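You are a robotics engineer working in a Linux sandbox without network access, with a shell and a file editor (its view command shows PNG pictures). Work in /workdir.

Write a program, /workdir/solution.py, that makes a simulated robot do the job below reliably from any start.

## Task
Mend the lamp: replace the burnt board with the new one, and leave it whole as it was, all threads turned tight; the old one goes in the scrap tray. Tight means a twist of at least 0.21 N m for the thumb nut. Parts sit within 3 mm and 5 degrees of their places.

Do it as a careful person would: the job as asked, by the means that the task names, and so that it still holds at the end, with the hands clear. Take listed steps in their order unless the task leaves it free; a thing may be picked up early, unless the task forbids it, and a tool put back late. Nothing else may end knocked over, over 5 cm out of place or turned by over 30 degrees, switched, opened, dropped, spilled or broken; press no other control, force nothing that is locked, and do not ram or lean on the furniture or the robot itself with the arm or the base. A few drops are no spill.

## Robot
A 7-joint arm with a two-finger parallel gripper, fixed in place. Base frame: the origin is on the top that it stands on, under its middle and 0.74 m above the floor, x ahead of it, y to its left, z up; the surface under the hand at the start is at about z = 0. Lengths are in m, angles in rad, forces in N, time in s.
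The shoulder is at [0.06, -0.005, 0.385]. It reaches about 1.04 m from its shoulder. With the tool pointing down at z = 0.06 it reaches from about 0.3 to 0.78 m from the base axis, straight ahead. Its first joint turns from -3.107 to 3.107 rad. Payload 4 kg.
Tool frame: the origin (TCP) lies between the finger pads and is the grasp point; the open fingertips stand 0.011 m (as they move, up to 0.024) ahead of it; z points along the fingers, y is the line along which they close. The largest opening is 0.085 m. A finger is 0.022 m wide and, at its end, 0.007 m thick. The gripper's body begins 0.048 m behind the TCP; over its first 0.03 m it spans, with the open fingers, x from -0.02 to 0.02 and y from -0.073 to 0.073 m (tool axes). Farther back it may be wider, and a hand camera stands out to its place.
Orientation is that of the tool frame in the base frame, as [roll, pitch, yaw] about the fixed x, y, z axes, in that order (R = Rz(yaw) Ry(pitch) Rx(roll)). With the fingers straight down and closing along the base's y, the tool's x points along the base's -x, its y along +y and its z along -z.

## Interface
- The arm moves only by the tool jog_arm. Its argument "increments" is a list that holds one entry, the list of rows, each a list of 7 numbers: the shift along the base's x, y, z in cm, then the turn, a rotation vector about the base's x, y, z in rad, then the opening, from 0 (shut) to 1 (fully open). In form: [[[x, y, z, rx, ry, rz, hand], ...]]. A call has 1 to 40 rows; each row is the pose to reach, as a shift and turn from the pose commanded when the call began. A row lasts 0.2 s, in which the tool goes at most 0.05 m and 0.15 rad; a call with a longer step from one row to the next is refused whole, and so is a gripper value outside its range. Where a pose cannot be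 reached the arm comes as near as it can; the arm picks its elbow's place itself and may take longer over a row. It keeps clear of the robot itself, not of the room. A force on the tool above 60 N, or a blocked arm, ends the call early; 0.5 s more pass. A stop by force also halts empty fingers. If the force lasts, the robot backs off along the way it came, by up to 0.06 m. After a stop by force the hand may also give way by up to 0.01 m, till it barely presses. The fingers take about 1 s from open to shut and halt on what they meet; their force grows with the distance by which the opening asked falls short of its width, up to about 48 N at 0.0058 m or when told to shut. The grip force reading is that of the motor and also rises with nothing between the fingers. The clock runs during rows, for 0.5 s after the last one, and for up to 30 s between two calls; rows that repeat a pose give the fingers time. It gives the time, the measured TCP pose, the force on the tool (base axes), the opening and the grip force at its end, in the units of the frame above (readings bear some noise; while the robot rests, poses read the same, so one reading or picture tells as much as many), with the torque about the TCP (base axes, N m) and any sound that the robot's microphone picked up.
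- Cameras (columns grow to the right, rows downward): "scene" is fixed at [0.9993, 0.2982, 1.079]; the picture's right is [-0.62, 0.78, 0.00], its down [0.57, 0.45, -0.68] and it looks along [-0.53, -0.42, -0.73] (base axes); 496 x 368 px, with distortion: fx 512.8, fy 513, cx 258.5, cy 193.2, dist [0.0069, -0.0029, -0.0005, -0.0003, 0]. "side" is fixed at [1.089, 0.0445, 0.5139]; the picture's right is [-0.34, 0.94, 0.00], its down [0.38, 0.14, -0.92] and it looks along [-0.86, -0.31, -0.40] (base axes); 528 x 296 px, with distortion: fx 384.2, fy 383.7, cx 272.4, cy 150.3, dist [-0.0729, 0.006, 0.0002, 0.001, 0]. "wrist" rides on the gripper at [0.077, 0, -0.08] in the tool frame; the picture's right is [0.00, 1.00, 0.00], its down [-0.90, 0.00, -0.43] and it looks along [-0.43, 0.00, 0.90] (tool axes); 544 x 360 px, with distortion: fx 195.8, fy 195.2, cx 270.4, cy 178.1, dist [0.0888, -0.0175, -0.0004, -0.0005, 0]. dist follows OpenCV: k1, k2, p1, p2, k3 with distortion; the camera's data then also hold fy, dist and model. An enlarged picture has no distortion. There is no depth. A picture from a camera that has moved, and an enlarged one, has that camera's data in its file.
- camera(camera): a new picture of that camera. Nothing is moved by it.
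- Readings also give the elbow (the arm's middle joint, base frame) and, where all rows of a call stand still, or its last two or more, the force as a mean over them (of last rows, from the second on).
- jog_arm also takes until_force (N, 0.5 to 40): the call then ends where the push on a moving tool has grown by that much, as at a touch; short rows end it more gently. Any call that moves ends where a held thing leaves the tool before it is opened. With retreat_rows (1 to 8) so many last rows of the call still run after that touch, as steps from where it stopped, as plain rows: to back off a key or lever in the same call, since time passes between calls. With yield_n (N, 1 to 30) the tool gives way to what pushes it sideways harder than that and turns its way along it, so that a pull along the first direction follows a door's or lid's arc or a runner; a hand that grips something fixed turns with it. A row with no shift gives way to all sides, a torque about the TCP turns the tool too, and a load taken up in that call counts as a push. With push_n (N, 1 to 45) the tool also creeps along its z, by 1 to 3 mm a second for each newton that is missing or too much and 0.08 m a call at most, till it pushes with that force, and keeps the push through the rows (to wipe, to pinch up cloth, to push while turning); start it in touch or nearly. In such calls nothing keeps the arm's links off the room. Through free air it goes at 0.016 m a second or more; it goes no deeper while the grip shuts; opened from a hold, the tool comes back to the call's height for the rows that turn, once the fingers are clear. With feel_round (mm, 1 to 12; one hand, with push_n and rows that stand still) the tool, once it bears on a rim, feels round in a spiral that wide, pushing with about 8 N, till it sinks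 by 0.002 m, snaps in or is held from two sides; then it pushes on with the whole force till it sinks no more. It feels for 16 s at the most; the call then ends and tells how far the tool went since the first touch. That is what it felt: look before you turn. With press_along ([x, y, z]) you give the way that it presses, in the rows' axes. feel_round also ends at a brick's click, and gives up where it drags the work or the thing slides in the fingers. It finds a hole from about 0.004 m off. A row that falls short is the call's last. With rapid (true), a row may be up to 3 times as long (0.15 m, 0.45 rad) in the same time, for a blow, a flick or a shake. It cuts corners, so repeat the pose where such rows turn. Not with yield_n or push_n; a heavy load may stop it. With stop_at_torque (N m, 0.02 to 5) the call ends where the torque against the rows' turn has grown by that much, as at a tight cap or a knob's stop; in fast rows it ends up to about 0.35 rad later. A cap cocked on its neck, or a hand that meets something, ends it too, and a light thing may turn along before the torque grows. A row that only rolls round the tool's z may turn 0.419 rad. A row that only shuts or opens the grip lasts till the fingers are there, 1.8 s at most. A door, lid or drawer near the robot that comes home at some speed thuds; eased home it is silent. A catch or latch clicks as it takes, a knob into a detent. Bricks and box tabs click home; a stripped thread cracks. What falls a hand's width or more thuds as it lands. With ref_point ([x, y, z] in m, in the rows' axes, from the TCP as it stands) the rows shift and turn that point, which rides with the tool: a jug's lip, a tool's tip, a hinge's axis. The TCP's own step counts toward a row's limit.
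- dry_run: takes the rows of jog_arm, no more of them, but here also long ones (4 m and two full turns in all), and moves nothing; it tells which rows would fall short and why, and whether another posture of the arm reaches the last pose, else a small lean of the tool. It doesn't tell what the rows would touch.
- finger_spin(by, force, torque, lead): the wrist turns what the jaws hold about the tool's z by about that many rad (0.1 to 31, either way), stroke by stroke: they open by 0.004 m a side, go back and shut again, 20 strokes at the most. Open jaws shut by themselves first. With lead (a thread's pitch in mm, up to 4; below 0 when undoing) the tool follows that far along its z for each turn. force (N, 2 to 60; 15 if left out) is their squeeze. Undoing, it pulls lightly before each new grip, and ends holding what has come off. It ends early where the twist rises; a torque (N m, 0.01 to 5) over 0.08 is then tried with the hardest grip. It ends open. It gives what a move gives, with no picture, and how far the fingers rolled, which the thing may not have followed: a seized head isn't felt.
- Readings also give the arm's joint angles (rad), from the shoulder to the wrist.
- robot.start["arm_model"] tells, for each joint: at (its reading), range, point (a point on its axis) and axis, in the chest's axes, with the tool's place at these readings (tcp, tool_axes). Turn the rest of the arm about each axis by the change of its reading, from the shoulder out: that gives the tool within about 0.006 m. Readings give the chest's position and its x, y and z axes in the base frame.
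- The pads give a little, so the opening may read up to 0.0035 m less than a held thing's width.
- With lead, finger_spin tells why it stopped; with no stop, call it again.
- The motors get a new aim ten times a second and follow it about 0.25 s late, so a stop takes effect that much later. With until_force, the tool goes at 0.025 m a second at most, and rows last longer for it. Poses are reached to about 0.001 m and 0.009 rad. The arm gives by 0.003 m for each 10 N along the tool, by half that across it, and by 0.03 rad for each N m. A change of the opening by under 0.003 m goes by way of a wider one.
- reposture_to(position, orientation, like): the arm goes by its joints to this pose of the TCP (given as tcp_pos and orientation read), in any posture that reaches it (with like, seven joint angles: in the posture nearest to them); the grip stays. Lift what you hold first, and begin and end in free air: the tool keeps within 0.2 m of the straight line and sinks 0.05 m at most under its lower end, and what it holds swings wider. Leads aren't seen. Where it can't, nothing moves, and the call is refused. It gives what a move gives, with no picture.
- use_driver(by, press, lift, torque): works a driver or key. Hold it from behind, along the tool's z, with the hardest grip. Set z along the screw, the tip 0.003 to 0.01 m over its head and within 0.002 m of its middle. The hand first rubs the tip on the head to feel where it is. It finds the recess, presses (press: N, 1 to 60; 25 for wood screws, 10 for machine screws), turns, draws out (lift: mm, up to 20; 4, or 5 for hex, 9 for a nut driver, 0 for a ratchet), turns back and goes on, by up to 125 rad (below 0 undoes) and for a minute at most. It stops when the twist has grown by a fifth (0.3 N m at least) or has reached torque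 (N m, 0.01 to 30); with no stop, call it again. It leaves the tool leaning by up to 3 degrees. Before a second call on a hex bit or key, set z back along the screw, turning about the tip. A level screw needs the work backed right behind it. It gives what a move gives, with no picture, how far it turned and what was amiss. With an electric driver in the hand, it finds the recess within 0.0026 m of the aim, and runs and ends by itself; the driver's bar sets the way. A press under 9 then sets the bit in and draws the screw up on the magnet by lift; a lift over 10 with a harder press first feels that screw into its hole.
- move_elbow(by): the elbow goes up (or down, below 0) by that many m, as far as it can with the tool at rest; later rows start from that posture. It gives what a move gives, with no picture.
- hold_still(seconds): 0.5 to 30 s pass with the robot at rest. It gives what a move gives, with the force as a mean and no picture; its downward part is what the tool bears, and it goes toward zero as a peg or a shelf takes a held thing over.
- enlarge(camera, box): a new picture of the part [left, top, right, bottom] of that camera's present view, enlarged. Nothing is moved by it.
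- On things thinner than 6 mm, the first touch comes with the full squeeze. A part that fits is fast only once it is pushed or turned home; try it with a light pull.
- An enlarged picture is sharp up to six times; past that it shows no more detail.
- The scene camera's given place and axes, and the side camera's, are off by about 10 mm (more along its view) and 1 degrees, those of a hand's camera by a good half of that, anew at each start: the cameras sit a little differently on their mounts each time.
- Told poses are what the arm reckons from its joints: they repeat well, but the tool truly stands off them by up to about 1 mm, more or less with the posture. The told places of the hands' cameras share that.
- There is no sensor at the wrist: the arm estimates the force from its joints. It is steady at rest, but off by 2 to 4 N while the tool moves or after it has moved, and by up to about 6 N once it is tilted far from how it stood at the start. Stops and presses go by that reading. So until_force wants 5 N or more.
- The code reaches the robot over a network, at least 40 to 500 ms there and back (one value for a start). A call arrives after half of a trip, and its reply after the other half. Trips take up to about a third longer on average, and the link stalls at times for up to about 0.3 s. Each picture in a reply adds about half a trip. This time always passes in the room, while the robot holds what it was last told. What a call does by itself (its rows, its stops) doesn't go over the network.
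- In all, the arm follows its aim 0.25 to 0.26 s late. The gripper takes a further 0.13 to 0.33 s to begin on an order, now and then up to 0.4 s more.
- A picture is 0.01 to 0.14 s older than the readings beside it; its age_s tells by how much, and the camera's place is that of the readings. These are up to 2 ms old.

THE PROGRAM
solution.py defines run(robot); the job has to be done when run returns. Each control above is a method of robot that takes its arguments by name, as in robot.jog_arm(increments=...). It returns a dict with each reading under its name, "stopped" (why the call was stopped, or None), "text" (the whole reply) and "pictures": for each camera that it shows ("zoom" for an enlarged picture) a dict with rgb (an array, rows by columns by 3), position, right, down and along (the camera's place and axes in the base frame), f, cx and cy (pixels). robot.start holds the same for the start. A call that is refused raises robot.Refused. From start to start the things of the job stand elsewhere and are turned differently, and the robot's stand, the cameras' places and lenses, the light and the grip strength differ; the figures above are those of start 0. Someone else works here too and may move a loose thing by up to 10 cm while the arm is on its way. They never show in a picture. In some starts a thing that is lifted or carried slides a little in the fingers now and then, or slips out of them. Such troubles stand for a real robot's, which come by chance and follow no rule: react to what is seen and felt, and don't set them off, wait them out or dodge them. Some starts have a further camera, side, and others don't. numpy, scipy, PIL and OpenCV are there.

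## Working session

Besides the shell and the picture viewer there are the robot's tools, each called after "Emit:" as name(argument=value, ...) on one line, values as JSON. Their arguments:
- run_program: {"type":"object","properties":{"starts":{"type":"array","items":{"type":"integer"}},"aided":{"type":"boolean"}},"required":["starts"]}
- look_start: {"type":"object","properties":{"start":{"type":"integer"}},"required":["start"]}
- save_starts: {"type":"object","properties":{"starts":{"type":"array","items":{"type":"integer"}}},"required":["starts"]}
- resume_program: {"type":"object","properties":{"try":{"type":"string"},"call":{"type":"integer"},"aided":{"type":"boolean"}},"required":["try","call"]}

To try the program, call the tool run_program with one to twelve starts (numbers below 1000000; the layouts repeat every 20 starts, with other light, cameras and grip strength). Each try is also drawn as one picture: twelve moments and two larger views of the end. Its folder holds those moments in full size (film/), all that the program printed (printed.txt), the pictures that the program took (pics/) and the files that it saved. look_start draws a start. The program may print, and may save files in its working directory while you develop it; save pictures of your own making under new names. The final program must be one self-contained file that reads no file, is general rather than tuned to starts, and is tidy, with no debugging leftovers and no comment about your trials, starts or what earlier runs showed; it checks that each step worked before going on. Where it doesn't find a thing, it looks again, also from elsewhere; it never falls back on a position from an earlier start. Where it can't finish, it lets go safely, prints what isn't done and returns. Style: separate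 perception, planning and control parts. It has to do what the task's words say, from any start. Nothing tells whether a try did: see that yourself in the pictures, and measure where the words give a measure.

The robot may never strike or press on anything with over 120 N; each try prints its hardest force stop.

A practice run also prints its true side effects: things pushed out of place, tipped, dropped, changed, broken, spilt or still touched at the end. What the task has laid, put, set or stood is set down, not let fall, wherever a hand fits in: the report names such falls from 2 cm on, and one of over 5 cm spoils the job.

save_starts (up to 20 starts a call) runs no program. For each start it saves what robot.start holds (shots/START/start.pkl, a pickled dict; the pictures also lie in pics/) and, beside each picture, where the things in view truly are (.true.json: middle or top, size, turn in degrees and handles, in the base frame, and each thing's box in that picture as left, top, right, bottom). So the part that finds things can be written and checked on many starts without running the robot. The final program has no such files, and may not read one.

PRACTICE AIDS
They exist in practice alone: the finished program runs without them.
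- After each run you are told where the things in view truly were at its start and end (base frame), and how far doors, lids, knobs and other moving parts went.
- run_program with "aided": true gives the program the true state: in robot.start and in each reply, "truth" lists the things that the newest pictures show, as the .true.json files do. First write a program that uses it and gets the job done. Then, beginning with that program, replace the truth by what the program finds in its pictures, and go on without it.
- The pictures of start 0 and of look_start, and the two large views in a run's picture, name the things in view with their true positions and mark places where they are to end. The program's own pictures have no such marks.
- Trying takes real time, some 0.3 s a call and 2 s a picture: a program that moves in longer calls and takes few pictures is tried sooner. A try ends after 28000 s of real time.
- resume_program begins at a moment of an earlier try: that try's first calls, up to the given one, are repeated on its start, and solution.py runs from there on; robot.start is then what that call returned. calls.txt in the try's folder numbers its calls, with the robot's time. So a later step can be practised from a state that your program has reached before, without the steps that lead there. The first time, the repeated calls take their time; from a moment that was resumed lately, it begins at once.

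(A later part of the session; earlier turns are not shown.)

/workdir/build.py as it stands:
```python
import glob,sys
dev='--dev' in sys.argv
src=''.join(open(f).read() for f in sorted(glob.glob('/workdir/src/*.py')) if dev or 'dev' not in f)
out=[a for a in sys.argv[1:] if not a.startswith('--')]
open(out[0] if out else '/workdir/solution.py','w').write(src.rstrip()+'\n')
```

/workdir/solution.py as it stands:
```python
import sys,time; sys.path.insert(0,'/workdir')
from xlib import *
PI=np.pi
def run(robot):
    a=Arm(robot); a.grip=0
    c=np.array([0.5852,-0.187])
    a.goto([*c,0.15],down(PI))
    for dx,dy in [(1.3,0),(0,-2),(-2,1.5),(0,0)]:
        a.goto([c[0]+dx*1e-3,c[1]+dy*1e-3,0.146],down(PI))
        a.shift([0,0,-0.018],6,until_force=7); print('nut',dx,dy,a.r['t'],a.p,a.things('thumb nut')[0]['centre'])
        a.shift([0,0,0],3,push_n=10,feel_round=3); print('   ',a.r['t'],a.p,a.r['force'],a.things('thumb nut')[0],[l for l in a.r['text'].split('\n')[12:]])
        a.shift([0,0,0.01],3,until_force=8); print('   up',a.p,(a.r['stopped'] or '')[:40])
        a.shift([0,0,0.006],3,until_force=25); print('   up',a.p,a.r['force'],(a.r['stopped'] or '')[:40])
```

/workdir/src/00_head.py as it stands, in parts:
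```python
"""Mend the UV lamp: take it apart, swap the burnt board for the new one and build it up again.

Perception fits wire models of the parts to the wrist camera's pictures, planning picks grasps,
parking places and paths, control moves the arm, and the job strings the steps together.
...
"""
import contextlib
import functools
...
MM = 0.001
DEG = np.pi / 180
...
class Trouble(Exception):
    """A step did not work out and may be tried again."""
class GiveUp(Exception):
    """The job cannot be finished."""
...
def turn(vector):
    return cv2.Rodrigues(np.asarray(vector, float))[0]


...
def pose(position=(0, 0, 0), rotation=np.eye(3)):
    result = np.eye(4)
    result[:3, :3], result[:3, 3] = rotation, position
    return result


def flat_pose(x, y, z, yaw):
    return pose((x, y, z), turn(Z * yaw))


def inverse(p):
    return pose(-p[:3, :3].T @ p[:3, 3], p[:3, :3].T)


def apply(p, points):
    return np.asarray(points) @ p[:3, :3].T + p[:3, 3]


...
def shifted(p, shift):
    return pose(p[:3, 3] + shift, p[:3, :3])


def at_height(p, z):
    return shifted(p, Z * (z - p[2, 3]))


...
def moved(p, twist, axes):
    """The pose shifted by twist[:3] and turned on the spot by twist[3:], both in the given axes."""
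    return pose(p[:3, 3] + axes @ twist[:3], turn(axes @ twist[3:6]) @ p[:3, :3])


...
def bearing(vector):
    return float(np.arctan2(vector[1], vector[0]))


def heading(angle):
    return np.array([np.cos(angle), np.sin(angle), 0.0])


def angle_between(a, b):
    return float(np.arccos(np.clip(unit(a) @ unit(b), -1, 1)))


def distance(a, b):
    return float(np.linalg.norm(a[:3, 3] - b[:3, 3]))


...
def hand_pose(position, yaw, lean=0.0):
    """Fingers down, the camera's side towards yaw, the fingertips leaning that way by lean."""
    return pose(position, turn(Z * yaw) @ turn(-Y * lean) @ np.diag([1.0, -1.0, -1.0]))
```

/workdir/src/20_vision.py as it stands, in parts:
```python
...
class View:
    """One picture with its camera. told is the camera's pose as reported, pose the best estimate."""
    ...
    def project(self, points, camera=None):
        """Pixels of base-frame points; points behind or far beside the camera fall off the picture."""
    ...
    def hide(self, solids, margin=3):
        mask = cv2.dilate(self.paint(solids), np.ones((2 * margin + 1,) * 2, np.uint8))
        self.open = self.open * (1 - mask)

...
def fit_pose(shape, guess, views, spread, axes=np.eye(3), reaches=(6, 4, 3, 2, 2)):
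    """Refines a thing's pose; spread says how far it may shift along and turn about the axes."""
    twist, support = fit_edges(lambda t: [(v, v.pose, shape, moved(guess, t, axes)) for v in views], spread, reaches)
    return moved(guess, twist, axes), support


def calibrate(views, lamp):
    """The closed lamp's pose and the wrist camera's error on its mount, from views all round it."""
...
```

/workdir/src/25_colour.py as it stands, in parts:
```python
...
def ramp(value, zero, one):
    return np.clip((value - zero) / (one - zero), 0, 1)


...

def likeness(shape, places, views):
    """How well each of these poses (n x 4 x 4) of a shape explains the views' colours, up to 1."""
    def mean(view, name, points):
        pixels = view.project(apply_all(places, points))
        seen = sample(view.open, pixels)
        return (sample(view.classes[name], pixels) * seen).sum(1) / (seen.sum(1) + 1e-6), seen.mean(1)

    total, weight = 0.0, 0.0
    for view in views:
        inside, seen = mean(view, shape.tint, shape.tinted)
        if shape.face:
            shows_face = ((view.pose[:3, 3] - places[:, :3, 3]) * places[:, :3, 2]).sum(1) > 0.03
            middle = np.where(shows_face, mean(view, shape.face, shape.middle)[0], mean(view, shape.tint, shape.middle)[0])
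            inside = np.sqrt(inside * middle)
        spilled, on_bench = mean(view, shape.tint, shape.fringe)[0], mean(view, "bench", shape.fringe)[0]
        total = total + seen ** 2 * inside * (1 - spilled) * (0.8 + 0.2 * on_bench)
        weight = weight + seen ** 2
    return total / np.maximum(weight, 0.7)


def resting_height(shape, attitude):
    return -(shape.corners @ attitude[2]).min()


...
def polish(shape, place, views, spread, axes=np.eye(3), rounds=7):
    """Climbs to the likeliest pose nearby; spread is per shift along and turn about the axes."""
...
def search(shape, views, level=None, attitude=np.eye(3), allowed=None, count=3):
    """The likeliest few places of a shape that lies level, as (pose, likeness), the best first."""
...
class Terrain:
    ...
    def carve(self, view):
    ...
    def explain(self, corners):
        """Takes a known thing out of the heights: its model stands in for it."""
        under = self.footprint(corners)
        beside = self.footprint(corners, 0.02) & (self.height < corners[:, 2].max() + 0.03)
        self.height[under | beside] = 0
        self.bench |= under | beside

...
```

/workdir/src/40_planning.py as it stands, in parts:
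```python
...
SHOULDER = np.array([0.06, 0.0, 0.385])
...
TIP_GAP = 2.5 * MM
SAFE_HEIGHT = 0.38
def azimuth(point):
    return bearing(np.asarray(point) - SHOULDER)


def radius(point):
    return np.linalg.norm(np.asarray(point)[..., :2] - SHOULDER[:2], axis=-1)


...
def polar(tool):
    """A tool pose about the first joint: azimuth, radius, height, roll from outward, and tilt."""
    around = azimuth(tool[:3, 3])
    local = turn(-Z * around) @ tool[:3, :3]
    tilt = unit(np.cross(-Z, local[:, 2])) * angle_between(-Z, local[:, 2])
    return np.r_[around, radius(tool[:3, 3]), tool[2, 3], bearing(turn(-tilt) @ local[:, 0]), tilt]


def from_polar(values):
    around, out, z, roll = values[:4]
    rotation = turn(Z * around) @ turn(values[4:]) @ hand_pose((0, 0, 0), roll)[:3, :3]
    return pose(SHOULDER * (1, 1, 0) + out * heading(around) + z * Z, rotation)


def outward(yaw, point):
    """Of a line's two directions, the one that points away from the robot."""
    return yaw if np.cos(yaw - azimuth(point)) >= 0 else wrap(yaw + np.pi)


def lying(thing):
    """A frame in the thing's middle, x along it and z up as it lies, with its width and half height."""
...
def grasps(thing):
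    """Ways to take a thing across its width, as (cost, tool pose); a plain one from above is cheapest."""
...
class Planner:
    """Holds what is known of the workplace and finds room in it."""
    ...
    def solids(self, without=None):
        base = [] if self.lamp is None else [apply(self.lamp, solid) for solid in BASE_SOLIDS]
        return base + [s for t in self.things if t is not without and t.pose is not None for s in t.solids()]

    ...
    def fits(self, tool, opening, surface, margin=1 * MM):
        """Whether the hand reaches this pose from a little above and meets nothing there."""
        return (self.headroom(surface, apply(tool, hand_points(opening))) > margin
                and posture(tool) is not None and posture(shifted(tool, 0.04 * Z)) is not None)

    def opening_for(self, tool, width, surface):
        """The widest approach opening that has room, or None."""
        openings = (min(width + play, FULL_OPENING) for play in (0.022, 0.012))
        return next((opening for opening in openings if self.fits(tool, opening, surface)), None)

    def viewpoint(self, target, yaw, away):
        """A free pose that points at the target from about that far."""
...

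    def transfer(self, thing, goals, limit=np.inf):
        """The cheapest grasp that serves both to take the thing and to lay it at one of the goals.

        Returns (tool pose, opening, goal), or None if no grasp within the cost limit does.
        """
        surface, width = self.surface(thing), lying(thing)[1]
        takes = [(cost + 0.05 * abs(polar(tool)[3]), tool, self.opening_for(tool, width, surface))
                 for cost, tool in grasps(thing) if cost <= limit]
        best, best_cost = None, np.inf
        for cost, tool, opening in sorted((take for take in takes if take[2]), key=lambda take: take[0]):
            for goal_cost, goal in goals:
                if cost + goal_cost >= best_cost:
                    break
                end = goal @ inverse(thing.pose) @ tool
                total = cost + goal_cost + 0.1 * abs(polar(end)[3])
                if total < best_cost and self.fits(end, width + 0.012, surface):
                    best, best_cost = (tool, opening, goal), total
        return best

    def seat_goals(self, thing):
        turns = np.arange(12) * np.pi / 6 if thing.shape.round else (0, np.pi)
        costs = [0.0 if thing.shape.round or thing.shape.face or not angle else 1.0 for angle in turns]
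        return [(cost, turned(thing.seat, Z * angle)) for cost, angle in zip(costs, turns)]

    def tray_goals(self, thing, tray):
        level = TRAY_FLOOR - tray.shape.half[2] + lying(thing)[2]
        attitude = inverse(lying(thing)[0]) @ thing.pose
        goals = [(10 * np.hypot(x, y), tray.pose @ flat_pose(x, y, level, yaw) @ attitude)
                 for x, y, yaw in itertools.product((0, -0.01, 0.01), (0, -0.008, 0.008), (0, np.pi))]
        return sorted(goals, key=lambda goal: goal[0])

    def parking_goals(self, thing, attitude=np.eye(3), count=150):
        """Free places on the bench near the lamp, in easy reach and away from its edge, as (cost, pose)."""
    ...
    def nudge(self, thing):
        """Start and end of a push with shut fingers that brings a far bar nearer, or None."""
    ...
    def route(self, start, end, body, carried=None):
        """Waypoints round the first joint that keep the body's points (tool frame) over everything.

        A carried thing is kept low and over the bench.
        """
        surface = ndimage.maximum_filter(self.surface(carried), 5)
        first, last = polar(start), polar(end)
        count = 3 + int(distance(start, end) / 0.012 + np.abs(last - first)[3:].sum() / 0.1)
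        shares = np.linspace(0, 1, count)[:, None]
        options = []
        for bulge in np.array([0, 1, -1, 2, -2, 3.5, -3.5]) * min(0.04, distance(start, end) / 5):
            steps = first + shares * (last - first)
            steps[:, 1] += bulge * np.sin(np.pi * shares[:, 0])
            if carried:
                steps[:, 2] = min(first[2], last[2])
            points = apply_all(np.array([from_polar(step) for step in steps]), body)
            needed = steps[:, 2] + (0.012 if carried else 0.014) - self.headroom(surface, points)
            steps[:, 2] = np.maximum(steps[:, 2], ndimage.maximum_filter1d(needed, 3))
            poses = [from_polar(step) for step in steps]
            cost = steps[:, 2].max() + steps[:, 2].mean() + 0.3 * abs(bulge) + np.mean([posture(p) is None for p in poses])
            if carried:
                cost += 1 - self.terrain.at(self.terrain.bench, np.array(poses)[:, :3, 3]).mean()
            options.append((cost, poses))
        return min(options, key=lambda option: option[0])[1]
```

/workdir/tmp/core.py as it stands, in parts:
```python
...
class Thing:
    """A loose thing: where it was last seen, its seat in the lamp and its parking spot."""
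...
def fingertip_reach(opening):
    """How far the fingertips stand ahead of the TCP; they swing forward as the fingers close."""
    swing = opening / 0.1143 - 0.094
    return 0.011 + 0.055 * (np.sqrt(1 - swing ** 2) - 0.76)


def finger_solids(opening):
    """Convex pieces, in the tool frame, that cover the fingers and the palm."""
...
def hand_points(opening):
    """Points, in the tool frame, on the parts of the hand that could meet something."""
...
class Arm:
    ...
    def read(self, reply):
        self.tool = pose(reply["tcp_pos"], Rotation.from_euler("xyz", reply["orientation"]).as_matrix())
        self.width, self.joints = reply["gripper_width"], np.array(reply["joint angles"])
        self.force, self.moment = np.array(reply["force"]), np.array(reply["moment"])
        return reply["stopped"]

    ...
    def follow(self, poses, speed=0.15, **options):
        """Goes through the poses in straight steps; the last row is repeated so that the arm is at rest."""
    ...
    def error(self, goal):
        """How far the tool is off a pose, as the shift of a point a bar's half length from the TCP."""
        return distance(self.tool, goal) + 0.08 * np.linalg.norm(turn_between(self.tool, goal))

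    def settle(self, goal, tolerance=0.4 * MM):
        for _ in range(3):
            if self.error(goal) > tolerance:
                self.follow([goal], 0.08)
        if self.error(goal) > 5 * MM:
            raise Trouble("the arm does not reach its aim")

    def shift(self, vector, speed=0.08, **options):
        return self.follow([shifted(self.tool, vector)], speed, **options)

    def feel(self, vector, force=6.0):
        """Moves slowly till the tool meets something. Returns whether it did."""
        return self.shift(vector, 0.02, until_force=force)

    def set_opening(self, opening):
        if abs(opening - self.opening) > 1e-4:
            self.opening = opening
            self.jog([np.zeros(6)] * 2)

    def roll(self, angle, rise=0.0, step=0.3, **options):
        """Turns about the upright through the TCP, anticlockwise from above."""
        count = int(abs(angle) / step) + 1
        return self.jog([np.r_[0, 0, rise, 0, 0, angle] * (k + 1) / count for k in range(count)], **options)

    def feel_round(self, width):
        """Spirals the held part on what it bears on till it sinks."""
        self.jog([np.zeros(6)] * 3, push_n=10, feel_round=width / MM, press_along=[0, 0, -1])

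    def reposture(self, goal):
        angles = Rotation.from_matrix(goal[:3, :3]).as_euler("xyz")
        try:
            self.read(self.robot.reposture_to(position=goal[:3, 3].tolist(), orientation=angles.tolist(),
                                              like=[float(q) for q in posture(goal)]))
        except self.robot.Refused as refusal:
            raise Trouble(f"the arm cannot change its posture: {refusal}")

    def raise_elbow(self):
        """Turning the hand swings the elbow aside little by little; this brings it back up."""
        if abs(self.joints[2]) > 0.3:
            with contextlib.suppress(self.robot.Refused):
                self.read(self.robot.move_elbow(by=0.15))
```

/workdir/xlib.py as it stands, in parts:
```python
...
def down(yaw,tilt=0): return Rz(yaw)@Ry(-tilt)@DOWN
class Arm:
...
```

```bash
cd /workdir; python3 - <<'E'
p='/workdir/src/25_colour.py'; s=open(p).read()
s=s.replace('''def likeness(shape, places, views):
    """How well each of these poses (n x 4 x 4) of a shape explains the views' colours, up to 1."""''','''def likeness(shape, places, views, apart=True):
    """How well each of these poses (n x 4 x 4) of a shape explains the views' colours, up to 1.

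    With apart, the colour must also end where the shape does.
    """''')
s=s.replace('''        spilled, on_bench = mean(view, shape.tint, shape.fringe)[0], mean(view, "bench", shape.fringe)[0]
        total = total + seen ** 2 * inside * (1 - spilled) * (0.8 + 0.2 * on_bench)
        weight = weight + seen ** 2
    return total / np.maximum(weight, 0.7)
''','''        if apart:
            inside = inside * (1 - mean(view, shape.tint, shape.fringe)[0]) * (0.8 + 0.2 * mean(view, "bench", shape.fringe)[0])
        total, weight = total + seen ** 2 * inside, weight + seen ** 2
    return total / np.maximum(weight, 0.7 if apart else 0.15)
''')
open(p,'w').write(s)
p='/workdir/src/40_planning.py'; s=open(p).read()
i=s.index('    def transfer('); j=s.index('    def seat_goals')
s=s[:i]+'''    def laying(self, thing, grip, goals, surface, limit=np.inf):
        """The cheapest goal at which a thing held at grip (tool frame) can be let go, as (cost, goal)."""
        best, release = (limit, None), lying(thing)[1] + 0.012
        for cost, goal in goals:
            if cost >= best[0]:
                break
            tool = goal @ inverse(grip)
            cost += 0.1 * abs(polar(tool)[3])
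            if cost < best[0] and self.fits(tool, release, surface, -1.5 * MM):
                best = cost, goal
        return best

    def taking(self, thing, goals, limit=np.inf):
        """The cheapest grasp within the cost limit that also serves one of the goals.

        Returns (tool pose, opening), or None.
        """
        surface, width = self.surface(thing), lying(thing)[1]
        options = sorted(((cost + 0.05 * abs(polar(tool)[3]), tool) for cost, tool in grasps(thing) if cost <= limit),
                         key=lambda option: option[0])
        best, best_cost = None, np.inf
        for cost, tool in options:
            opening = cost < best_cost and self.opening_for(tool, width, surface)
            if opening:
                rest, goal = self.laying(thing, inverse(tool) @ thing.pose, goals, surface, best_cost - cost)
                if goal is not None:
                    best, best_cost = (tool, opening), cost + rest
        return best

'''+s[j:]
s=s.replace('''        return min(options, key=lambda option: option[0])[1]
''','''        poses = min(options, key=lambda option: option[0])[1]
        return poses[:-1:stride] + poses[-1:]
''')
s=s.replace('''        shares = np.linspace(0, 1, count)[:, None]
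''','''        shares, stride = np.linspace(0, 1, count)[:, None], 2 if carried else 3
''')
s=s.replace("ndimage.maximum_filter1d(needed, 3)","ndimage.maximum_filter1d(needed, 2 * stride + 1)")
open(p,'w').write(s)
E
cat > src/30_recognise.py <<'E'
# ======================================================================================
# Perception: telling where a thing is
# ======================================================================================

WRIST_MOUNT = pose((0.077, 0, -0.08), turn(-Y * 0.446) @ turn(Z * np.pi / 2))
UPRIGHT, ON_SIDE, UPSIDE_DOWN = np.eye(3), turn(X * np.pi / 2), turn(X * np.pi)

# How far a fit may shift and turn a thing: level on the bench, lying anyhow, and between the fingers.
LEVEL = np.array([8 * MM, 8 * MM, 0.1 * MM, 0.05 * DEG, 0.05 * DEG, 5 * DEG])
FREE = np.array([4 * MM, 4 * MM, 3 * MM, 3 * DEG, 3 * DEG, 3 * DEG])
GRIPPED = np.array([4 * MM, 0.3 * MM, 3 * MM, 0.2 * DEG, 4 * DEG, 0.3 * DEG])

Sighting = collections.namedtuple("Sighting", "pose quality")
SURE, LIKELY = 0.55, 0.4


def examine(shape, guess, views, spread, axes=np.eye(3)):
    """Fits a guess to the edges and rates the outcome by edges and colour, from 0 to 1."""
    place, support = fit_pose(shape, guess, views, spread, axes)
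    colour = likeness(shape, place[None], views, apart=False)[0]
    return Sighting(place, support * float(ramp(colour, 0.1, 0.6)))


def best_of(sightings):
    return max(sightings, key=lambda sighting: sighting.quality, default=Sighting(None, 0.0))


def rests_on_bench(shape, place):
    return abs(place[2, 3] - resting_height(shape, place[:3, :3])) < 1 * MM and np.abs(place[2, :3]).max() > np.cos(1 * DEG)


def confirm(shape, expected, views):
    """Looks for a thing just where it is expected."""
    return examine(shape, expected, views, LEVEL if rests_on_bench(shape, expected) else FREE)


def attitudes(shape):
    if shape is TRAY:
        return [UPRIGHT]
    return [UPRIGHT, ON_SIDE] if shape in (WINDOW, REFLECTOR) else [UPRIGHT, ON_SIDE, UPSIDE_DOWN]


def recognise(shape, views, allowed):
    """Looks for a thing all over the views, where allowed(positions) holds."""
    sightings = []
    for attitude in attitudes(shape):
        for place, _ in search(shape, views, attitude=attitude, allowed=allowed, count=2):
            sighting = examine(shape, place, views, LEVEL)
            sightings.append(Sighting(sighting.pose, sighting.quality * (1 if attitude is UPRIGHT else 0.95)))
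    return best_of(sightings)


def find_in_hand(shape, expected, view, tool):
    """Looks for a held thing, which may have slid along the pads or swung between them."""
    axes = tool[:3, :3]
    sighting = examine(shape, expected, [view], GRIPPED, axes)
    if sighting.quality < 0.8:
        guesses = [polish(shape, expected, [view], 2.5 * GRIPPED, axes)[0]]
        guesses += [moved(expected, np.array([x, 0, z, 0, swing, 0]), axes)
                    for x, z, swing in itertools.product((-6 * MM, 0, 6 * MM), (0, 5 * MM), (-8 * DEG, 0, 8 * DEG))]
        other = best_of(examine(shape, guess, [view], GRIPPED, axes) for guess in guesses)
        sighting = other if other.quality > sighting.quality + 0.05 else sighting
    return sighting


class Cameras:
    """Takes pictures, with the wrist camera's calibration applied and the fingers masked out."""

    def __init__(self, robot):
        self.robot, self.mount_error, self.tone = robot, np.eye(4), None
        self.fixed = [name for name in robot.start["pictures"] if name != "wrist"]

    def wrist_view(self, picture, opening):
        view = View(picture, self.tone)
        view.pose = view.told @ self.mount_error
        view.hide([apply(view.told @ inverse(WRIST_MOUNT), solid) for solid in finger_solids(opening)])
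        return view

    def wrist(self, opening):
        self.latest = self.wrist_view(self.robot.camera(camera="wrist")["pictures"]["wrist"], opening)
        return self.latest

    def close_up(self, points, opening):
        """An enlarged wrist picture round some points, from where the latest one was taken."""
        height, width = self.latest.open.shape
        pixels = self.latest.project(points)
        middle, half = pixels.mean(0), max(np.ptp(pixels, axis=0).max() * 0.6 + 20, 55) * np.array([1.4, 1])
        low = np.clip(middle - half, 0, np.maximum((width, height) - 2 * half, 0))
        box = [int(v) for v in np.r_[low, np.minimum(low + 2 * half, (width, height))]]
        return self.wrist_view(self.robot.enlarge(camera="wrist", box=box)["pictures"]["zoom"], opening)

    def room(self):
        return [View(self.robot.camera(camera=name)["pictures"][name]) for name in self.fixed]


E
sed -i 's/^import contextlib/import collections\nimport contextlib/' src/00_head.py
cat > src/70_job.py <<'E'
# ======================================================================================
# The job
# ======================================================================================

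class Workman:
    """Finds, takes, carries and lays down things, and checks each of these steps."""

    def __init__(self, robot):
        self.robot, self.arm, self.cameras, self.plan = robot, Arm(robot), Cameras(robot), Planner()
        self.held, self.grip = None, None

    # ---- getting about

    def go(self, goal):
        """Travels to a tool pose: up as far as needed, round, and down."""
        arm, body = self.arm, hand_points(round(self.arm.width, 3))
        if self.held:
            body = np.concatenate([body, apply(self.grip, self.held.shape.body)])
        if arm.error(goal) > 0.01:
            route = self.plan.route(arm.tool, goal, body, self.held)
            arm.follow(route[:1] + route + route[-1:], 0.14 if self.held else 0.2)
        arm.follow([goal], 0.1)

    def look(self):
        """A wrist picture; with an empty hand it also adds to the map."""
        view = self.cameras.wrist(self.arm.width)
        if not self.held and self.plan.lamp is not None:
            self.plan.terrain.carve(view)
        return view

    def look_at(self, target, yaw, away):
        """Goes to look at a point, coming nearer as the map shows room for it."""
        self.arm.set_opening(FULL_OPENING)
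        view = None
        for _ in range(4):
            goal = self.plan.viewpoint(target, yaw, away)
            if view is not None and np.linalg.norm(goal[:3, 3] - target) > np.linalg.norm(self.arm.tool[:3, 3] - target) - 0.02:
                break
            self.go(goal)
            view = self.look()
        return view

    def detail(self, thing, view):
        """The view itself, or a close-up for a small thing."""
        return self.cameras.close_up(thing.solids()[0], self.arm.width) if thing.shape.round else view

    # ---- finding things

    def seated(self, thing):
        """Whether a part is in its place in the lamp; a nut may still stand on top of its thread."""
        if thing.seat is None or thing.pose is None:
            return False
        offset = inverse(thing.seat) @ thing.pose
        slack = THREAD_TURNS * THREAD_PITCH if thing.shape.round else 0
        return (np.linalg.norm(offset[:2, 3]) < 2.5 * MM and -3 * MM < offset[2, 3] < slack + 3 * MM
                and offset[2, 2] > np.cos(5 * DEG) and (thing.shape.round or abs(offset[0, 0]) > np.cos(3 * DEG)))

    def accept(self, thing, sighting):
        """Takes a sighting as the thing's pose, keeping its ends as they were."""
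        place = sighting.pose
        if thing.pose is not None and place[:3, 0] @ thing.pose[:3, 0] < 0:
            place = place @ pose(rotation=turn(Z * np.pi))
        thing.pose = place
        if rests_on_bench(thing.shape, place):
            self.plan.terrain.explain(apply(place, thing.shape.corners))

    def elsewhere(self, thing):
        """A test for positions that the lamp and the other things do not account for."""
        def allowed(positions):
            free = np.any(np.abs(apply(inverse(self.plan.lamp), positions)[:, :2]) > BASE_HALF[:2], axis=1)
            for other in self.plan.things:
                if other is not thing and other.pose is not None and other.shape.tint == thing.shape.tint:
                    free &= np.linalg.norm(positions[:, :2] - other.pose[:2, 3], axis=1) > 0.02
            return free
        return allowed

    def viewing_yaw(self, thing):
        centre = thing.pose[:3, 3]
        along = self.plan.lamp[:3, 0] if thing.shape.round else thing.pose[:3, 0]
        return outward(bearing(along), centre)

    def hunt(self, thing):
        """Searches for a thing: round where it was, then where the fixed cameras point, then all along the bench."""
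        def stations():
            if thing.pose is not None:
                yield thing.pose[:3, 3] * (1, 1, 0)
            hints = [hint for view in self.cameras.room() for hint in search(thing.shape, [view], allowed=allowed, count=2)]
            yield from (place[:3, 3] for place, score in sorted(hints, key=lambda hint: -hint[1]) if score > 0.35)
            yield from apply(self.plan.lamp, [(x, 0, 0) for x in (0, -0.3, 0.3)])

        allowed = self.elsewhere(thing)
        for target in stations():
            views = []
            for swing in (0, -1.3, 1.3):
                with contextlib.suppress(Trouble):
                    views.append(self.look_at(target, azimuth(target) + swing, 0.2))
                    sighting = recognise(thing.shape, views, allowed)
                    if sighting.quality > SURE or (len(views) == 3 and sighting.quality > LIKELY):
                        return self.accept(thing, sighting)
        raise GiveUp(f"the {thing.name} is nowhere to be seen")

    def locate(self, thing):
        """Finds a thing from close by."""
        for _ in range(3):
            if thing.pose is not None:
                view = self.look_at(thing.pose[:3, 3], self.viewing_yaw(thing), 0.16 if thing.shape is TRAY else 0.1)
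                sighting = confirm(thing.shape, thing.pose, [self.detail(thing, view)])
                if sighting.quality > SURE:
                    return self.accept(thing, sighting)
            self.hunt(thing)
        raise Trouble(f"the {thing.name} cannot be made out")

    # ---- taking and laying down

    def close_on(self, thing):
        self.arm.set_opening(0.0)
        if abs(self.arm.width - lying(thing)[1] + 1 * MM) > 5 * MM:
            raise Trouble(f"the fingers did not close on the {thing.name}")

    def approach(self, thing, tool, opening):
        """Brings the open fingers round a thing, after a last look at it from just above."""
        arm, planned = self.arm, inverse(thing.pose) @ tool
        arm.set_opening(opening)
        self.go(shifted(tool, 0.035 * Z))
        sighting = confirm(thing.shape, thing.pose, [self.detail(thing, self.look())])
        if sighting.quality < LIKELY:
            raise Trouble(f"the {thing.name} is no longer where it was")
        self.accept(thing, sighting)
        tool = pose(at_height(thing.pose @ planned, tool[2, 3])[:3, 3], tool[:3, :3] if thing.shape.round else (thing.pose @ planned)[:3, :3])
        arm.settle(shifted(tool, 0.03 * Z), 1 * MM)
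        if arm.follow([shifted(tool, 1 * MM * Z)], 0.025, until_force=9):
            raise Trouble(f"the fingers met something beside the {thing.name}")
        arm.settle(tool, 0.6 * MM)

    def hold(self, thing):
        self.held, self.grip = thing, inverse(self.arm.tool) @ thing.pose
        self.grip[1, 3] = 0

    def take(self, thing, tool, opening):
        """Grips a thing and lifts it free."""
        on_studs = self.seated(thing) and not thing.shape.face
        self.approach(thing, tool, opening)
        if on_studs and thing.shape.round:
            self.unscrew(thing)
        else:
            self.close_on(thing)
            self.hold(thing)
        bottom = apply(self.arm.tool @ self.grip, thing.shape.corners)[:, 2].min()
        if self.arm.feel(Z * (STUD_TOP + 6 * MM - bottom if on_studs else 0.014), 16):
            raise Trouble(f"the {thing.name} is caught")
        self.check_grip()

    def check_grip(self):
        """Measures where the held thing sits in the fingers. Returns whether it could be seen."""
        thing, tool = self.held, self.arm.tool
        thing.pose = tool @ self.grip
        if self.arm.width < 0.008:
            raise Trouble(f"the {thing.name} is gone from the fingers")
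        sighting = find_in_hand(thing.shape, thing.pose, self.detail(thing, self.look()), tool)
        if sighting.quality > LIKELY:
            thing.pose, self.grip = sighting.pose, inverse(tool) @ sighting.pose
        return sighting.quality > LIKELY

    def let_go(self):
        thing = self.held
        thing.pose = self.arm.tool @ self.grip
        self.arm.set_opening(min(self.arm.width + 0.013, FULL_OPENING))
        self.held = None
        self.arm.shift(0.035 * Z)

    def height_over(self, goal):
        return (self.arm.tool @ self.grip)[2, 3] - goal[2, 3]

    def lay(self, goals):
        """Carries the held thing to the best of the goals and sets it down there."""
        thing = self.held
        goal = self.plan.laying(thing, self.grip, goals, self.plan.surface(thing))[1]
        if goal is None:
            raise Trouble(f"the {thing.name} cannot be set down as it is held")
        if thing.seat is not None and distance(goal, thing.seat) < 1 * MM:
            return self.insert(goal)
        self.go(shifted(goal, 0.014 * Z) @ inverse(self.grip))
        self.check_grip()
        self.arm.settle(shifted(goal, 0.012 * Z) @ inverse(self.grip), 1.5 * MM)
        if not self.arm.feel(-0.022 * Z) or self.height_over(goal) > 8 * MM:
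            raise Trouble(f"the {thing.name} did not come down where it should")
        self.let_go()
        thing.pose = goal

    def insert(self, seat):
        """Threads the held part onto its studs or pins, and lowers it into its seat."""
        arm, thing = self.arm, self.held
        entry = (PIN_TOP if thing.shape.face else STUD_TOP) - seat[2, 3] + thing.shape.half[2]
        home = (THREAD_TURNS * THREAD_PITCH if thing.shape.round else 0) + 2 * MM
        hover = shifted(seat, Z * (entry + 6 * MM))
        for attempt in range(4):
            self.go(hover @ inverse(self.grip))
            if not self.check_grip() and attempt:
                break
            arm.settle(hover @ inverse(self.grip))
            arm.feel(-Z * (self.height_over(seat) - home + 5 * MM))
            if self.height_over(seat) > home and attempt:
                arm.feel_round(3 * MM)
            if self.height_over(seat) > home:
                arm.feel(-Z * (self.height_over(seat) - home + 5 * MM), 7)
            if self.height_over(seat) <= home:
                return self.let_go()
            arm.shift(Z * (entry + 6 * MM - self.height_over(seat)), 0.04)
        raise Trouble(f"the {thing.name} does not go into its seat")

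    def recover(self):
        """Leaves the hand empty and clear after a step that went wrong."""
        arm, thing = self.arm, self.held
        if thing and arm.width > 0.008:
            with contextlib.suppress(Trouble):
                arm.feel(0.02 * Z, 16)
                self.lay(self.plan.parking_goals(thing))
        if self.held:
            with contextlib.suppress(Trouble):
                if arm.width > 0.008:
                    arm.feel(-Z * arm.tool[2, 3])
            thing.pose, self.held = arm.tool @ self.grip, None
        with contextlib.suppress(Trouble):
            arm.set_opening(min(arm.width + 0.013, FULL_OPENING) if arm.width > 0.008 else 0.0)
            arm.shift(0.05 * Z, 0.05)

    def push_nearer(self, thing):
        push = self.plan.nudge(thing)
        if push is None:
            raise Trouble(f"the {thing.name} is out of reach")
        start, end = push
        self.arm.set_opening(0.0)
        self.go(shifted(start, 0.03 * Z))
        if not self.arm.follow([start], 0.025, until_force=9):
            self.arm.follow([end], 0.025, until_force=20)
        self.arm.shift(0.04 * Z)
        thing.pose = shifted(thing.pose, 0.6 * (end[:3, 3] - start[:3, 3]))

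    def bring(self, thing, goals, arrived, limit=np.inf):
        """Moves a thing to one of goals() till arrived(), by way of the bench if no one grasp serves."""
        for _ in range(14):
            try:
                self.locate(thing)
                if arrived():
                    return
                targets = goals()
                grasp = self.plan.taking(thing, targets, limit)
                if grasp is None:
                    targets = self.plan.parking_goals(thing)
                    grasp = self.plan.taking(thing, targets)
                if grasp is None:
                    self.push_nearer(thing)
                else:
                    self.take(thing, *grasp)
                    self.lay(targets)
            except Trouble as trouble:
                print(f"Trying again: {trouble}.")
                self.recover()
        raise GiveUp(f"the {thing.name} could not be put where it belongs")

    # ---- thumb nuts

    STROKE = 1.85

    def regrip(self, nut, swing):
        """Lets go of a nut on its stud and takes it again, the hand swung that far from outward."""
        arm, centre = self.arm, nut.pose[:3, 3]
        goal = hand_pose(centre + Z * (TIP_GAP + 0.5 * MM - nut.shape.half[2] + fingertip_reach(0.028)), azimuth(centre) + swing)
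        arm.set_opening(0.037)
        arm.roll(swing - polar(arm.tool)[3], step=0.4)
        arm.settle(goal, 0.8 * MM)
        self.close_on(nut)

    def stroke(self, nut, angle, **options):
        """Turns the gripped nut, following its thread. Returns whether a stop ended the stroke."""
        before = polar(self.arm.tool)[3]
        room = nut.seat[2, 3] - nut.pose[2, 3]
        stopped = self.arm.roll(angle, max(angle / (2 * np.pi) * THREAD_PITCH, min(room, 0)), **options)
        rise = (polar(self.arm.tool)[3] - before) / (2 * np.pi) * THREAD_PITCH
        nut.pose = shifted(nut.pose, Z * max(rise, min(room, 0)))
        return stopped

    def unscrew(self, nut):
        """Turns a nut till a light pull finds it free, and ends holding it."""
        for _ in range(2 * THREAD_TURNS + 6):
            self.regrip(nut, -self.STROKE)
            self.stroke(nut, 2 * self.STROKE)
            if nut.pose[2, 3] - nut.seat[2, 3] > (THREAD_TURNS - 0.8) * THREAD_PITCH:
                self.hold(nut)
                if not self.arm.feel(7 * MM * Z):
                    return
                self.held = None
                self.arm.settle(nut.pose @ inverse(self.grip), 1.5 * MM)
        raise Trouble(f"the {nut.name} does not come off")

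    def tighten(self, nut):
        """Screws a nut down and returns the twist that it stood, measured on a fresh grip."""
        arm = self.arm
        self.approach(nut, *self.plan.taking(nut, [(0, nut.pose)]))
        for _ in range(2 * THREAD_TURNS + 6):
            self.regrip(nut, self.STROKE)
            if self.stroke(nut, -2 * self.STROKE, step=0.25, stop_at_torque=0.2):
                self.regrip(nut, 0.5)
                resting = arm.moment[2]
                if self.stroke(nut, -1.0, step=0.04, stop_at_torque=1.5 * TIGHT_TORQUE):
                    twist = abs(arm.moment[2] - resting)
                    arm.set_opening(0.04)
                    arm.shift(0.035 * Z)
                    return twist
        raise Trouble(f"the {nut.name} does not come tight")


class LampJob:
    """The repair, step by step."""

    def __init__(self, robot):
        self.robot, self.man = robot, Workman(robot)
        self.plan = self.man.plan
        self.nuts = [Thing(name, NUT) for name in ("first thumb nut", "second thumb nut")]
        self.covers = [Thing("shield", SHIELD), Thing("window", WINDOW), Thing("reflector", REFLECTOR)]
        self.burnt, self.new = Thing("burnt board", BURNT_BOARD), Thing("new board", NEW_BOARD)
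        self.tray = Thing("scrap tray", TRAY)
        self.plan.things = [*self.covers, *self.nuts, self.burnt, self.new, self.tray]

    def steps(self):
        yield "find the lamp", self.find_lamp, ()
        yield "find the new board and the scrap tray", self.find_the_rest, ()
        for thing in self.nuts + self.covers:
            yield f"take off the {thing.name}", self.take_off, (thing,)
        yield "put the burnt board in the scrap tray", self.scrap, ()
        for thing in [self.new] + self.covers[::-1]:
            yield f"fit the {thing.name}", self.fit, (thing,)
        for nut in self.nuts:
            yield f"screw the {nut.name} tight", self.fasten, (nut,)

    def lamp_hints(self):
        """Where the lamp may be: by the pictures at the start, by new ones, and lastly all round the front."""
        cameras, pictures = self.man.cameras, self.robot.start["pictures"]
        views = [cameras.wrist_view(p, self.man.arm.width) if name == "wrist" else View(p) for name, p in pictures.items()]
        for _ in range(2):
            hints = [hint for view in views for hint in search(SHIELD, [view], SEAT_HEIGHT[SHIELD], count=1)]
            yield from (place[:3, 3] for place, score in sorted(hints, key=lambda hint: -hint[1]) if score > 0.45)
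            views = cameras.room()
        yield from (SHOULDER + 0.42 * heading(angle) for angle in (0, 0.6, -0.6))

    def find_lamp(self):
        """Finds the lamp, and calibrates the wrist camera and maps the bench from views round it."""
        man, arm = self.man, self.man.arm
        arm.shift(Z * max(SAFE_HEIGHT + 0.02 - arm.tool[2, 3], 0), 0.15)
        for hint in self.lamp_hints():
            above = from_polar([azimuth(hint), np.clip(radius(hint), 0.3, 0.6), SAFE_HEIGHT, 0, 0, 0, 0])
            arm.reposture(above)
            views = [man.look()]
            found = search(SHIELD, views, SEAT_HEIGHT[SHIELD], count=1)
            if found and found[0][1] > 0.5 and examine(SHIELD, found[0][0], views, LEVEL).quality > LIKELY:
                break
        else:
            raise GiveUp("the lamp is nowhere to be seen")
        centre = found[0][0][:3, 3]
        along, out = outward(bearing(found[0][0][:3, 0]), centre), azimuth(centre)
        for z, yaw in ((SAFE_HEIGHT, out + 1.5), (0.18, out + 1.5), (0.16, along), (0.18, out - 1.5), (SAFE_HEIGHT, out - 1.5)):
            arm.follow([hand_pose((*centre[:2], z), yaw)], 0.2)
            views.append(man.look())
        lamp, man.cameras.mount_error, support = calibrate(views, flat_pose(*centre[:2], 0, along))
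        if support < SURE:
            raise GiveUp("the lamp cannot be measured")
        man.cameras.tone = np.median([view.tone for view in views], axis=0)
        self.plan.lamp = lamp
        for view in views:
            view.pose = view.told @ man.cameras.mount_error
            self.plan.terrain.carve(view)
        self.plan.terrain.explain(apply(lamp, np.concatenate(BASE_SOLIDS)))
        for thing, x in zip([*self.covers, self.burnt, self.new, *self.nuts], (0, 0, 0, 0, 0, STUD_X, -STUD_X)):
            thing.seat = lamp @ pose((x, 0, SEAT_HEIGHT[thing.shape]))
            thing.pose = None if thing is self.new else thing.seat
        self.survey = views

    def find_the_rest(self):
        """Finds the new board and the tray before anything is taken apart, and sets parking spots aside."""
        for thing in (self.new, self.tray):
            sighting = recognise(thing.shape, self.survey, self.man.elsewhere(thing))
            if sighting.quality > LIKELY:
                self.man.accept(thing, sighting)
            else:
                self.man.hunt(thing)
        for thing in self.covers + self.nuts:
            goals = self.plan.parking_goals(thing, count=1)
            if not goals:
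                raise GiveUp(f"there is no room to lay the {thing.name} down")
            thing.spot = goals[0][1]

    def take_off(self, thing):
        self.man.arm.raise_elbow()
        self.man.bring(thing, lambda: self.plan.parking_goals(thing), lambda: thing.pose[2, 3] < 0.04)
        thing.spot = None

    def scrap(self):
        def in_tray():
            return np.all(np.abs(apply(inverse(self.tray.pose), self.burnt.solids()[0])) < TRAY.half + (0, 0, 0.01))

        self.man.locate(self.tray)
        self.man.bring(self.burnt, lambda: self.plan.tray_goals(self.burnt, self.tray), in_tray)

    def fit(self, thing):
        self.man.arm.raise_elbow()
        self.man.bring(thing, lambda: self.plan.seat_goals(thing), lambda: self.man.seated(thing), limit=0.4)

    def fasten(self, nut):
        for _ in range(3):
            self.fit(nut)
            try:
                twist = self.man.tighten(nut)
                self.man.locate(nut)
                if self.man.seated(nut) and nut.pose[2, 3] < nut.seat[2, 3] + 2 * MM:
                    return print(f"The {nut.name} is tight at {twist:.2f} N m.")
            except Trouble as trouble:
                print(f"Trying again: {trouble}.")
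                self.man.recover()
        raise GiveUp(f"the {nut.name} does not come tight")

    def withdraw(self):
        arm = self.man.arm
        if self.man.held:
            self.man.recover()
        with contextlib.suppress(Trouble):
            arm.set_opening(max(arm.opening, min(arm.width + 0.013, FULL_OPENING)))
            arm.shift(Z * max(0.28 - arm.tool[2, 3], 0), 0.1)


def run(robot):
    job = LampJob(robot)
    steps = list(job.steps())
    for number, (_, action, arguments) in enumerate(steps):
        try:
            action(*arguments)
        except (Trouble, GiveUp) as reason:
            job.withdraw()
            print(f"Stopped, because {reason}. Not done: {'; '.join(step[0] for step in steps[number:])}.")
            return
    job.withdraw()
    print("The lamp is mended and the burnt board is in the scrap tray.")
E
cat > src/95_dev.py <<'E'


import pickle, time, traceback, os
np.set_printoptions(precision=4, suppress=True, linewidth=200)
_S = dict(n=0, t=0.0, truth=None, log=[], job=None)
def _d(p):
    return 'None' if p is None else '(%.1f %.1f %.1f y%.1f t%.1f)' % (*(p[:3, 3] * 1000), bearing(p[:3, 0]) / DEG, angle_between(p[:3, 2], Z) / DEG)
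def _say(*a): print('[%d %.0fs]' % (_S['n'], _S['t']), *a)
class _Proxy:
    def __init__(s, r): s._r = r; s.start = r.start; s.Refused = r.Refused
    def __getattr__(s, name):
        f = getattr(s._r, name)
        def call(**k):
            _S['n'] += 1
            r = f(**k); _S['t'] = r.get('t', _S['t'])
            if r.get('truth'): _S['truth'] = r['truth']
            extra = [l[:160] for l in r['text'].split('\n') if any(w in l for w in ('sound', 'heard', 'out of reach', 'fell short', 'microphone'))]
            if r.get('stopped') or extra: _say('   ', name, {a: b for a, b in k.items() if a != 'increments'}, (r.get('stopped') or '')[:90], extra, 'z%.1f' % (r['tcp_pos'][2] * 1000), 'F', r['force'], 'Mz', r['moment'][2], 'w', r['gripper_width'])
            return r
        return call
def _true(shape, p):
    names = {NEW_BOARD: 'board', BURNT_BOARD: 'burnt board', REFLECTOR: 'reflector', WINDOW: 'lamp window', SHIELD: 'amber shield', NUT: 'thumb nut', TRAY: '-'}
    c = [t for t in _S['truth'] or [] if t['name'] == names[shape]]
    if not c or p is None: return ''
    t = min(c, key=lambda t: np.linalg.norm(t['centre'] - p[:3, 3]))
    return 'err %s yaw %.1f true tilt %s' % (np.round((p[:3, 3] - t['centre']) * 1000, 1), (bearing(p[:3, 0]) / DEG - t['yaw'] + 90) % 180 - 90, t.get('tilt'))
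def _name(shape): return [k for k, v in globals().items() if v is shape][0]
def _wrapf(name):
    f = globals()[name]
    def g(shape, *a, **k):
        r = f(shape, *a, **k)
        _say('  ', name, _name(shape), _d(r.pose), 'q%.2f' % r.quality, _true(shape, r.pose), ('from ' + _d(a[0])) if name != 'recognise' else '')
        _S['log'].append((_S['n'], name, _name(shape), a[0] if name != 'recognise' else None, r.pose, r.quality, _S['job'].man.arm.width, _S['truth']))
        return r
    globals()[name] = g
for _n in ('confirm', 'recognise', 'find_in_hand'): _wrapf(_n)
def _wrapm(cls, name, after=None):
    f = getattr(cls, name)
    def g(self, *a, **k):
        _say(name, *[x.name if isinstance(x, Thing) else _d(x) if isinstance(x, np.ndarray) and x.shape == (4, 4) else round(x, 3) if isinstance(x, float) else '' for x in a], 'q', _S['job'].man.arm.joints.round(1))
        r = f(self, *a, **k)
        if after: _say('   ->', after(self, r))
        return r
    setattr(cls, name, g)
for _n in ('hunt', 'take', 'insert', 'recover', 'push_nearer', 'unscrew', 'tighten'): _wrapm(Workman, _n)
_wrapm(Workman, 'check_grip', lambda s, r: 'grip x%.1f y%.1f z%.1f pitch %.1f w%.4f' % (*(s.grip[:3, 3] * 1000), np.degrees(np.arctan2(s.grip[0, 2], -s.grip[2, 2])), s.arm.width))
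_wrapm(Workman, 'let_go', lambda s, r: '')
_wrapm(LampJob, 'find_lamp', lambda s, r: (_d(s.plan.lamp), _true(SHIELD, s.covers[0].pose), (s.man.cameras.mount_error[:3, 3] * 1000).round(1), (Rotation.from_matrix(s.man.cameras.mount_error[:3, :3]).as_rotvec() / DEG).round(2), s.man.cameras.tone))
_wrapm(LampJob, 'find_the_rest', lambda s, r: [(t.name[:8], _d(inverse(s.plan.lamp) @ (t.pose if t.spot is None else t.spot))) for t in s.plan.things if t is not s.burnt])
_init = LampJob.__init__
def _init2(self, robot): _init(self, robot); _S['job'] = self
LampJob.__init__ = _init2
def _dump():
    j = _S['job']; t = j.plan.terrain
    pickle.dump(dict(log=_S['log'], err=j.man.cameras.mount_error, tone=j.man.cameras.tone, lamp=j.plan.lamp, height=t.height.astype(np.float16), bench=t.bench, things=[(x.name, x.pose, x.seat, x.spot) for x in j.plan.things]), open('state.pkl', 'wb'))
_run = run
def run(robot):
    t0 = time.time()
    try: _run(_Proxy(robot))
    except Exception: traceback.print_exc(); print(traceback.format_exc())
    _dump(); _say('end; real %.0f s' % (time.time() - t0))
E
python3 build.py --dev && python3 -c "
import solution as s, numpy as np
print(s.WRIST_MOUNT.round(3))"; python3 -m pyflakes solution.py 2>/dev/null | head
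```

```text
[[ 0.    -0.902 -0.431  0.077]
 [ 1.     0.     0.     0.   ]
 [ 0.    -0.431  0.902 -0.08 ]
 [ 0.     0.     0.     1.   ]]
```

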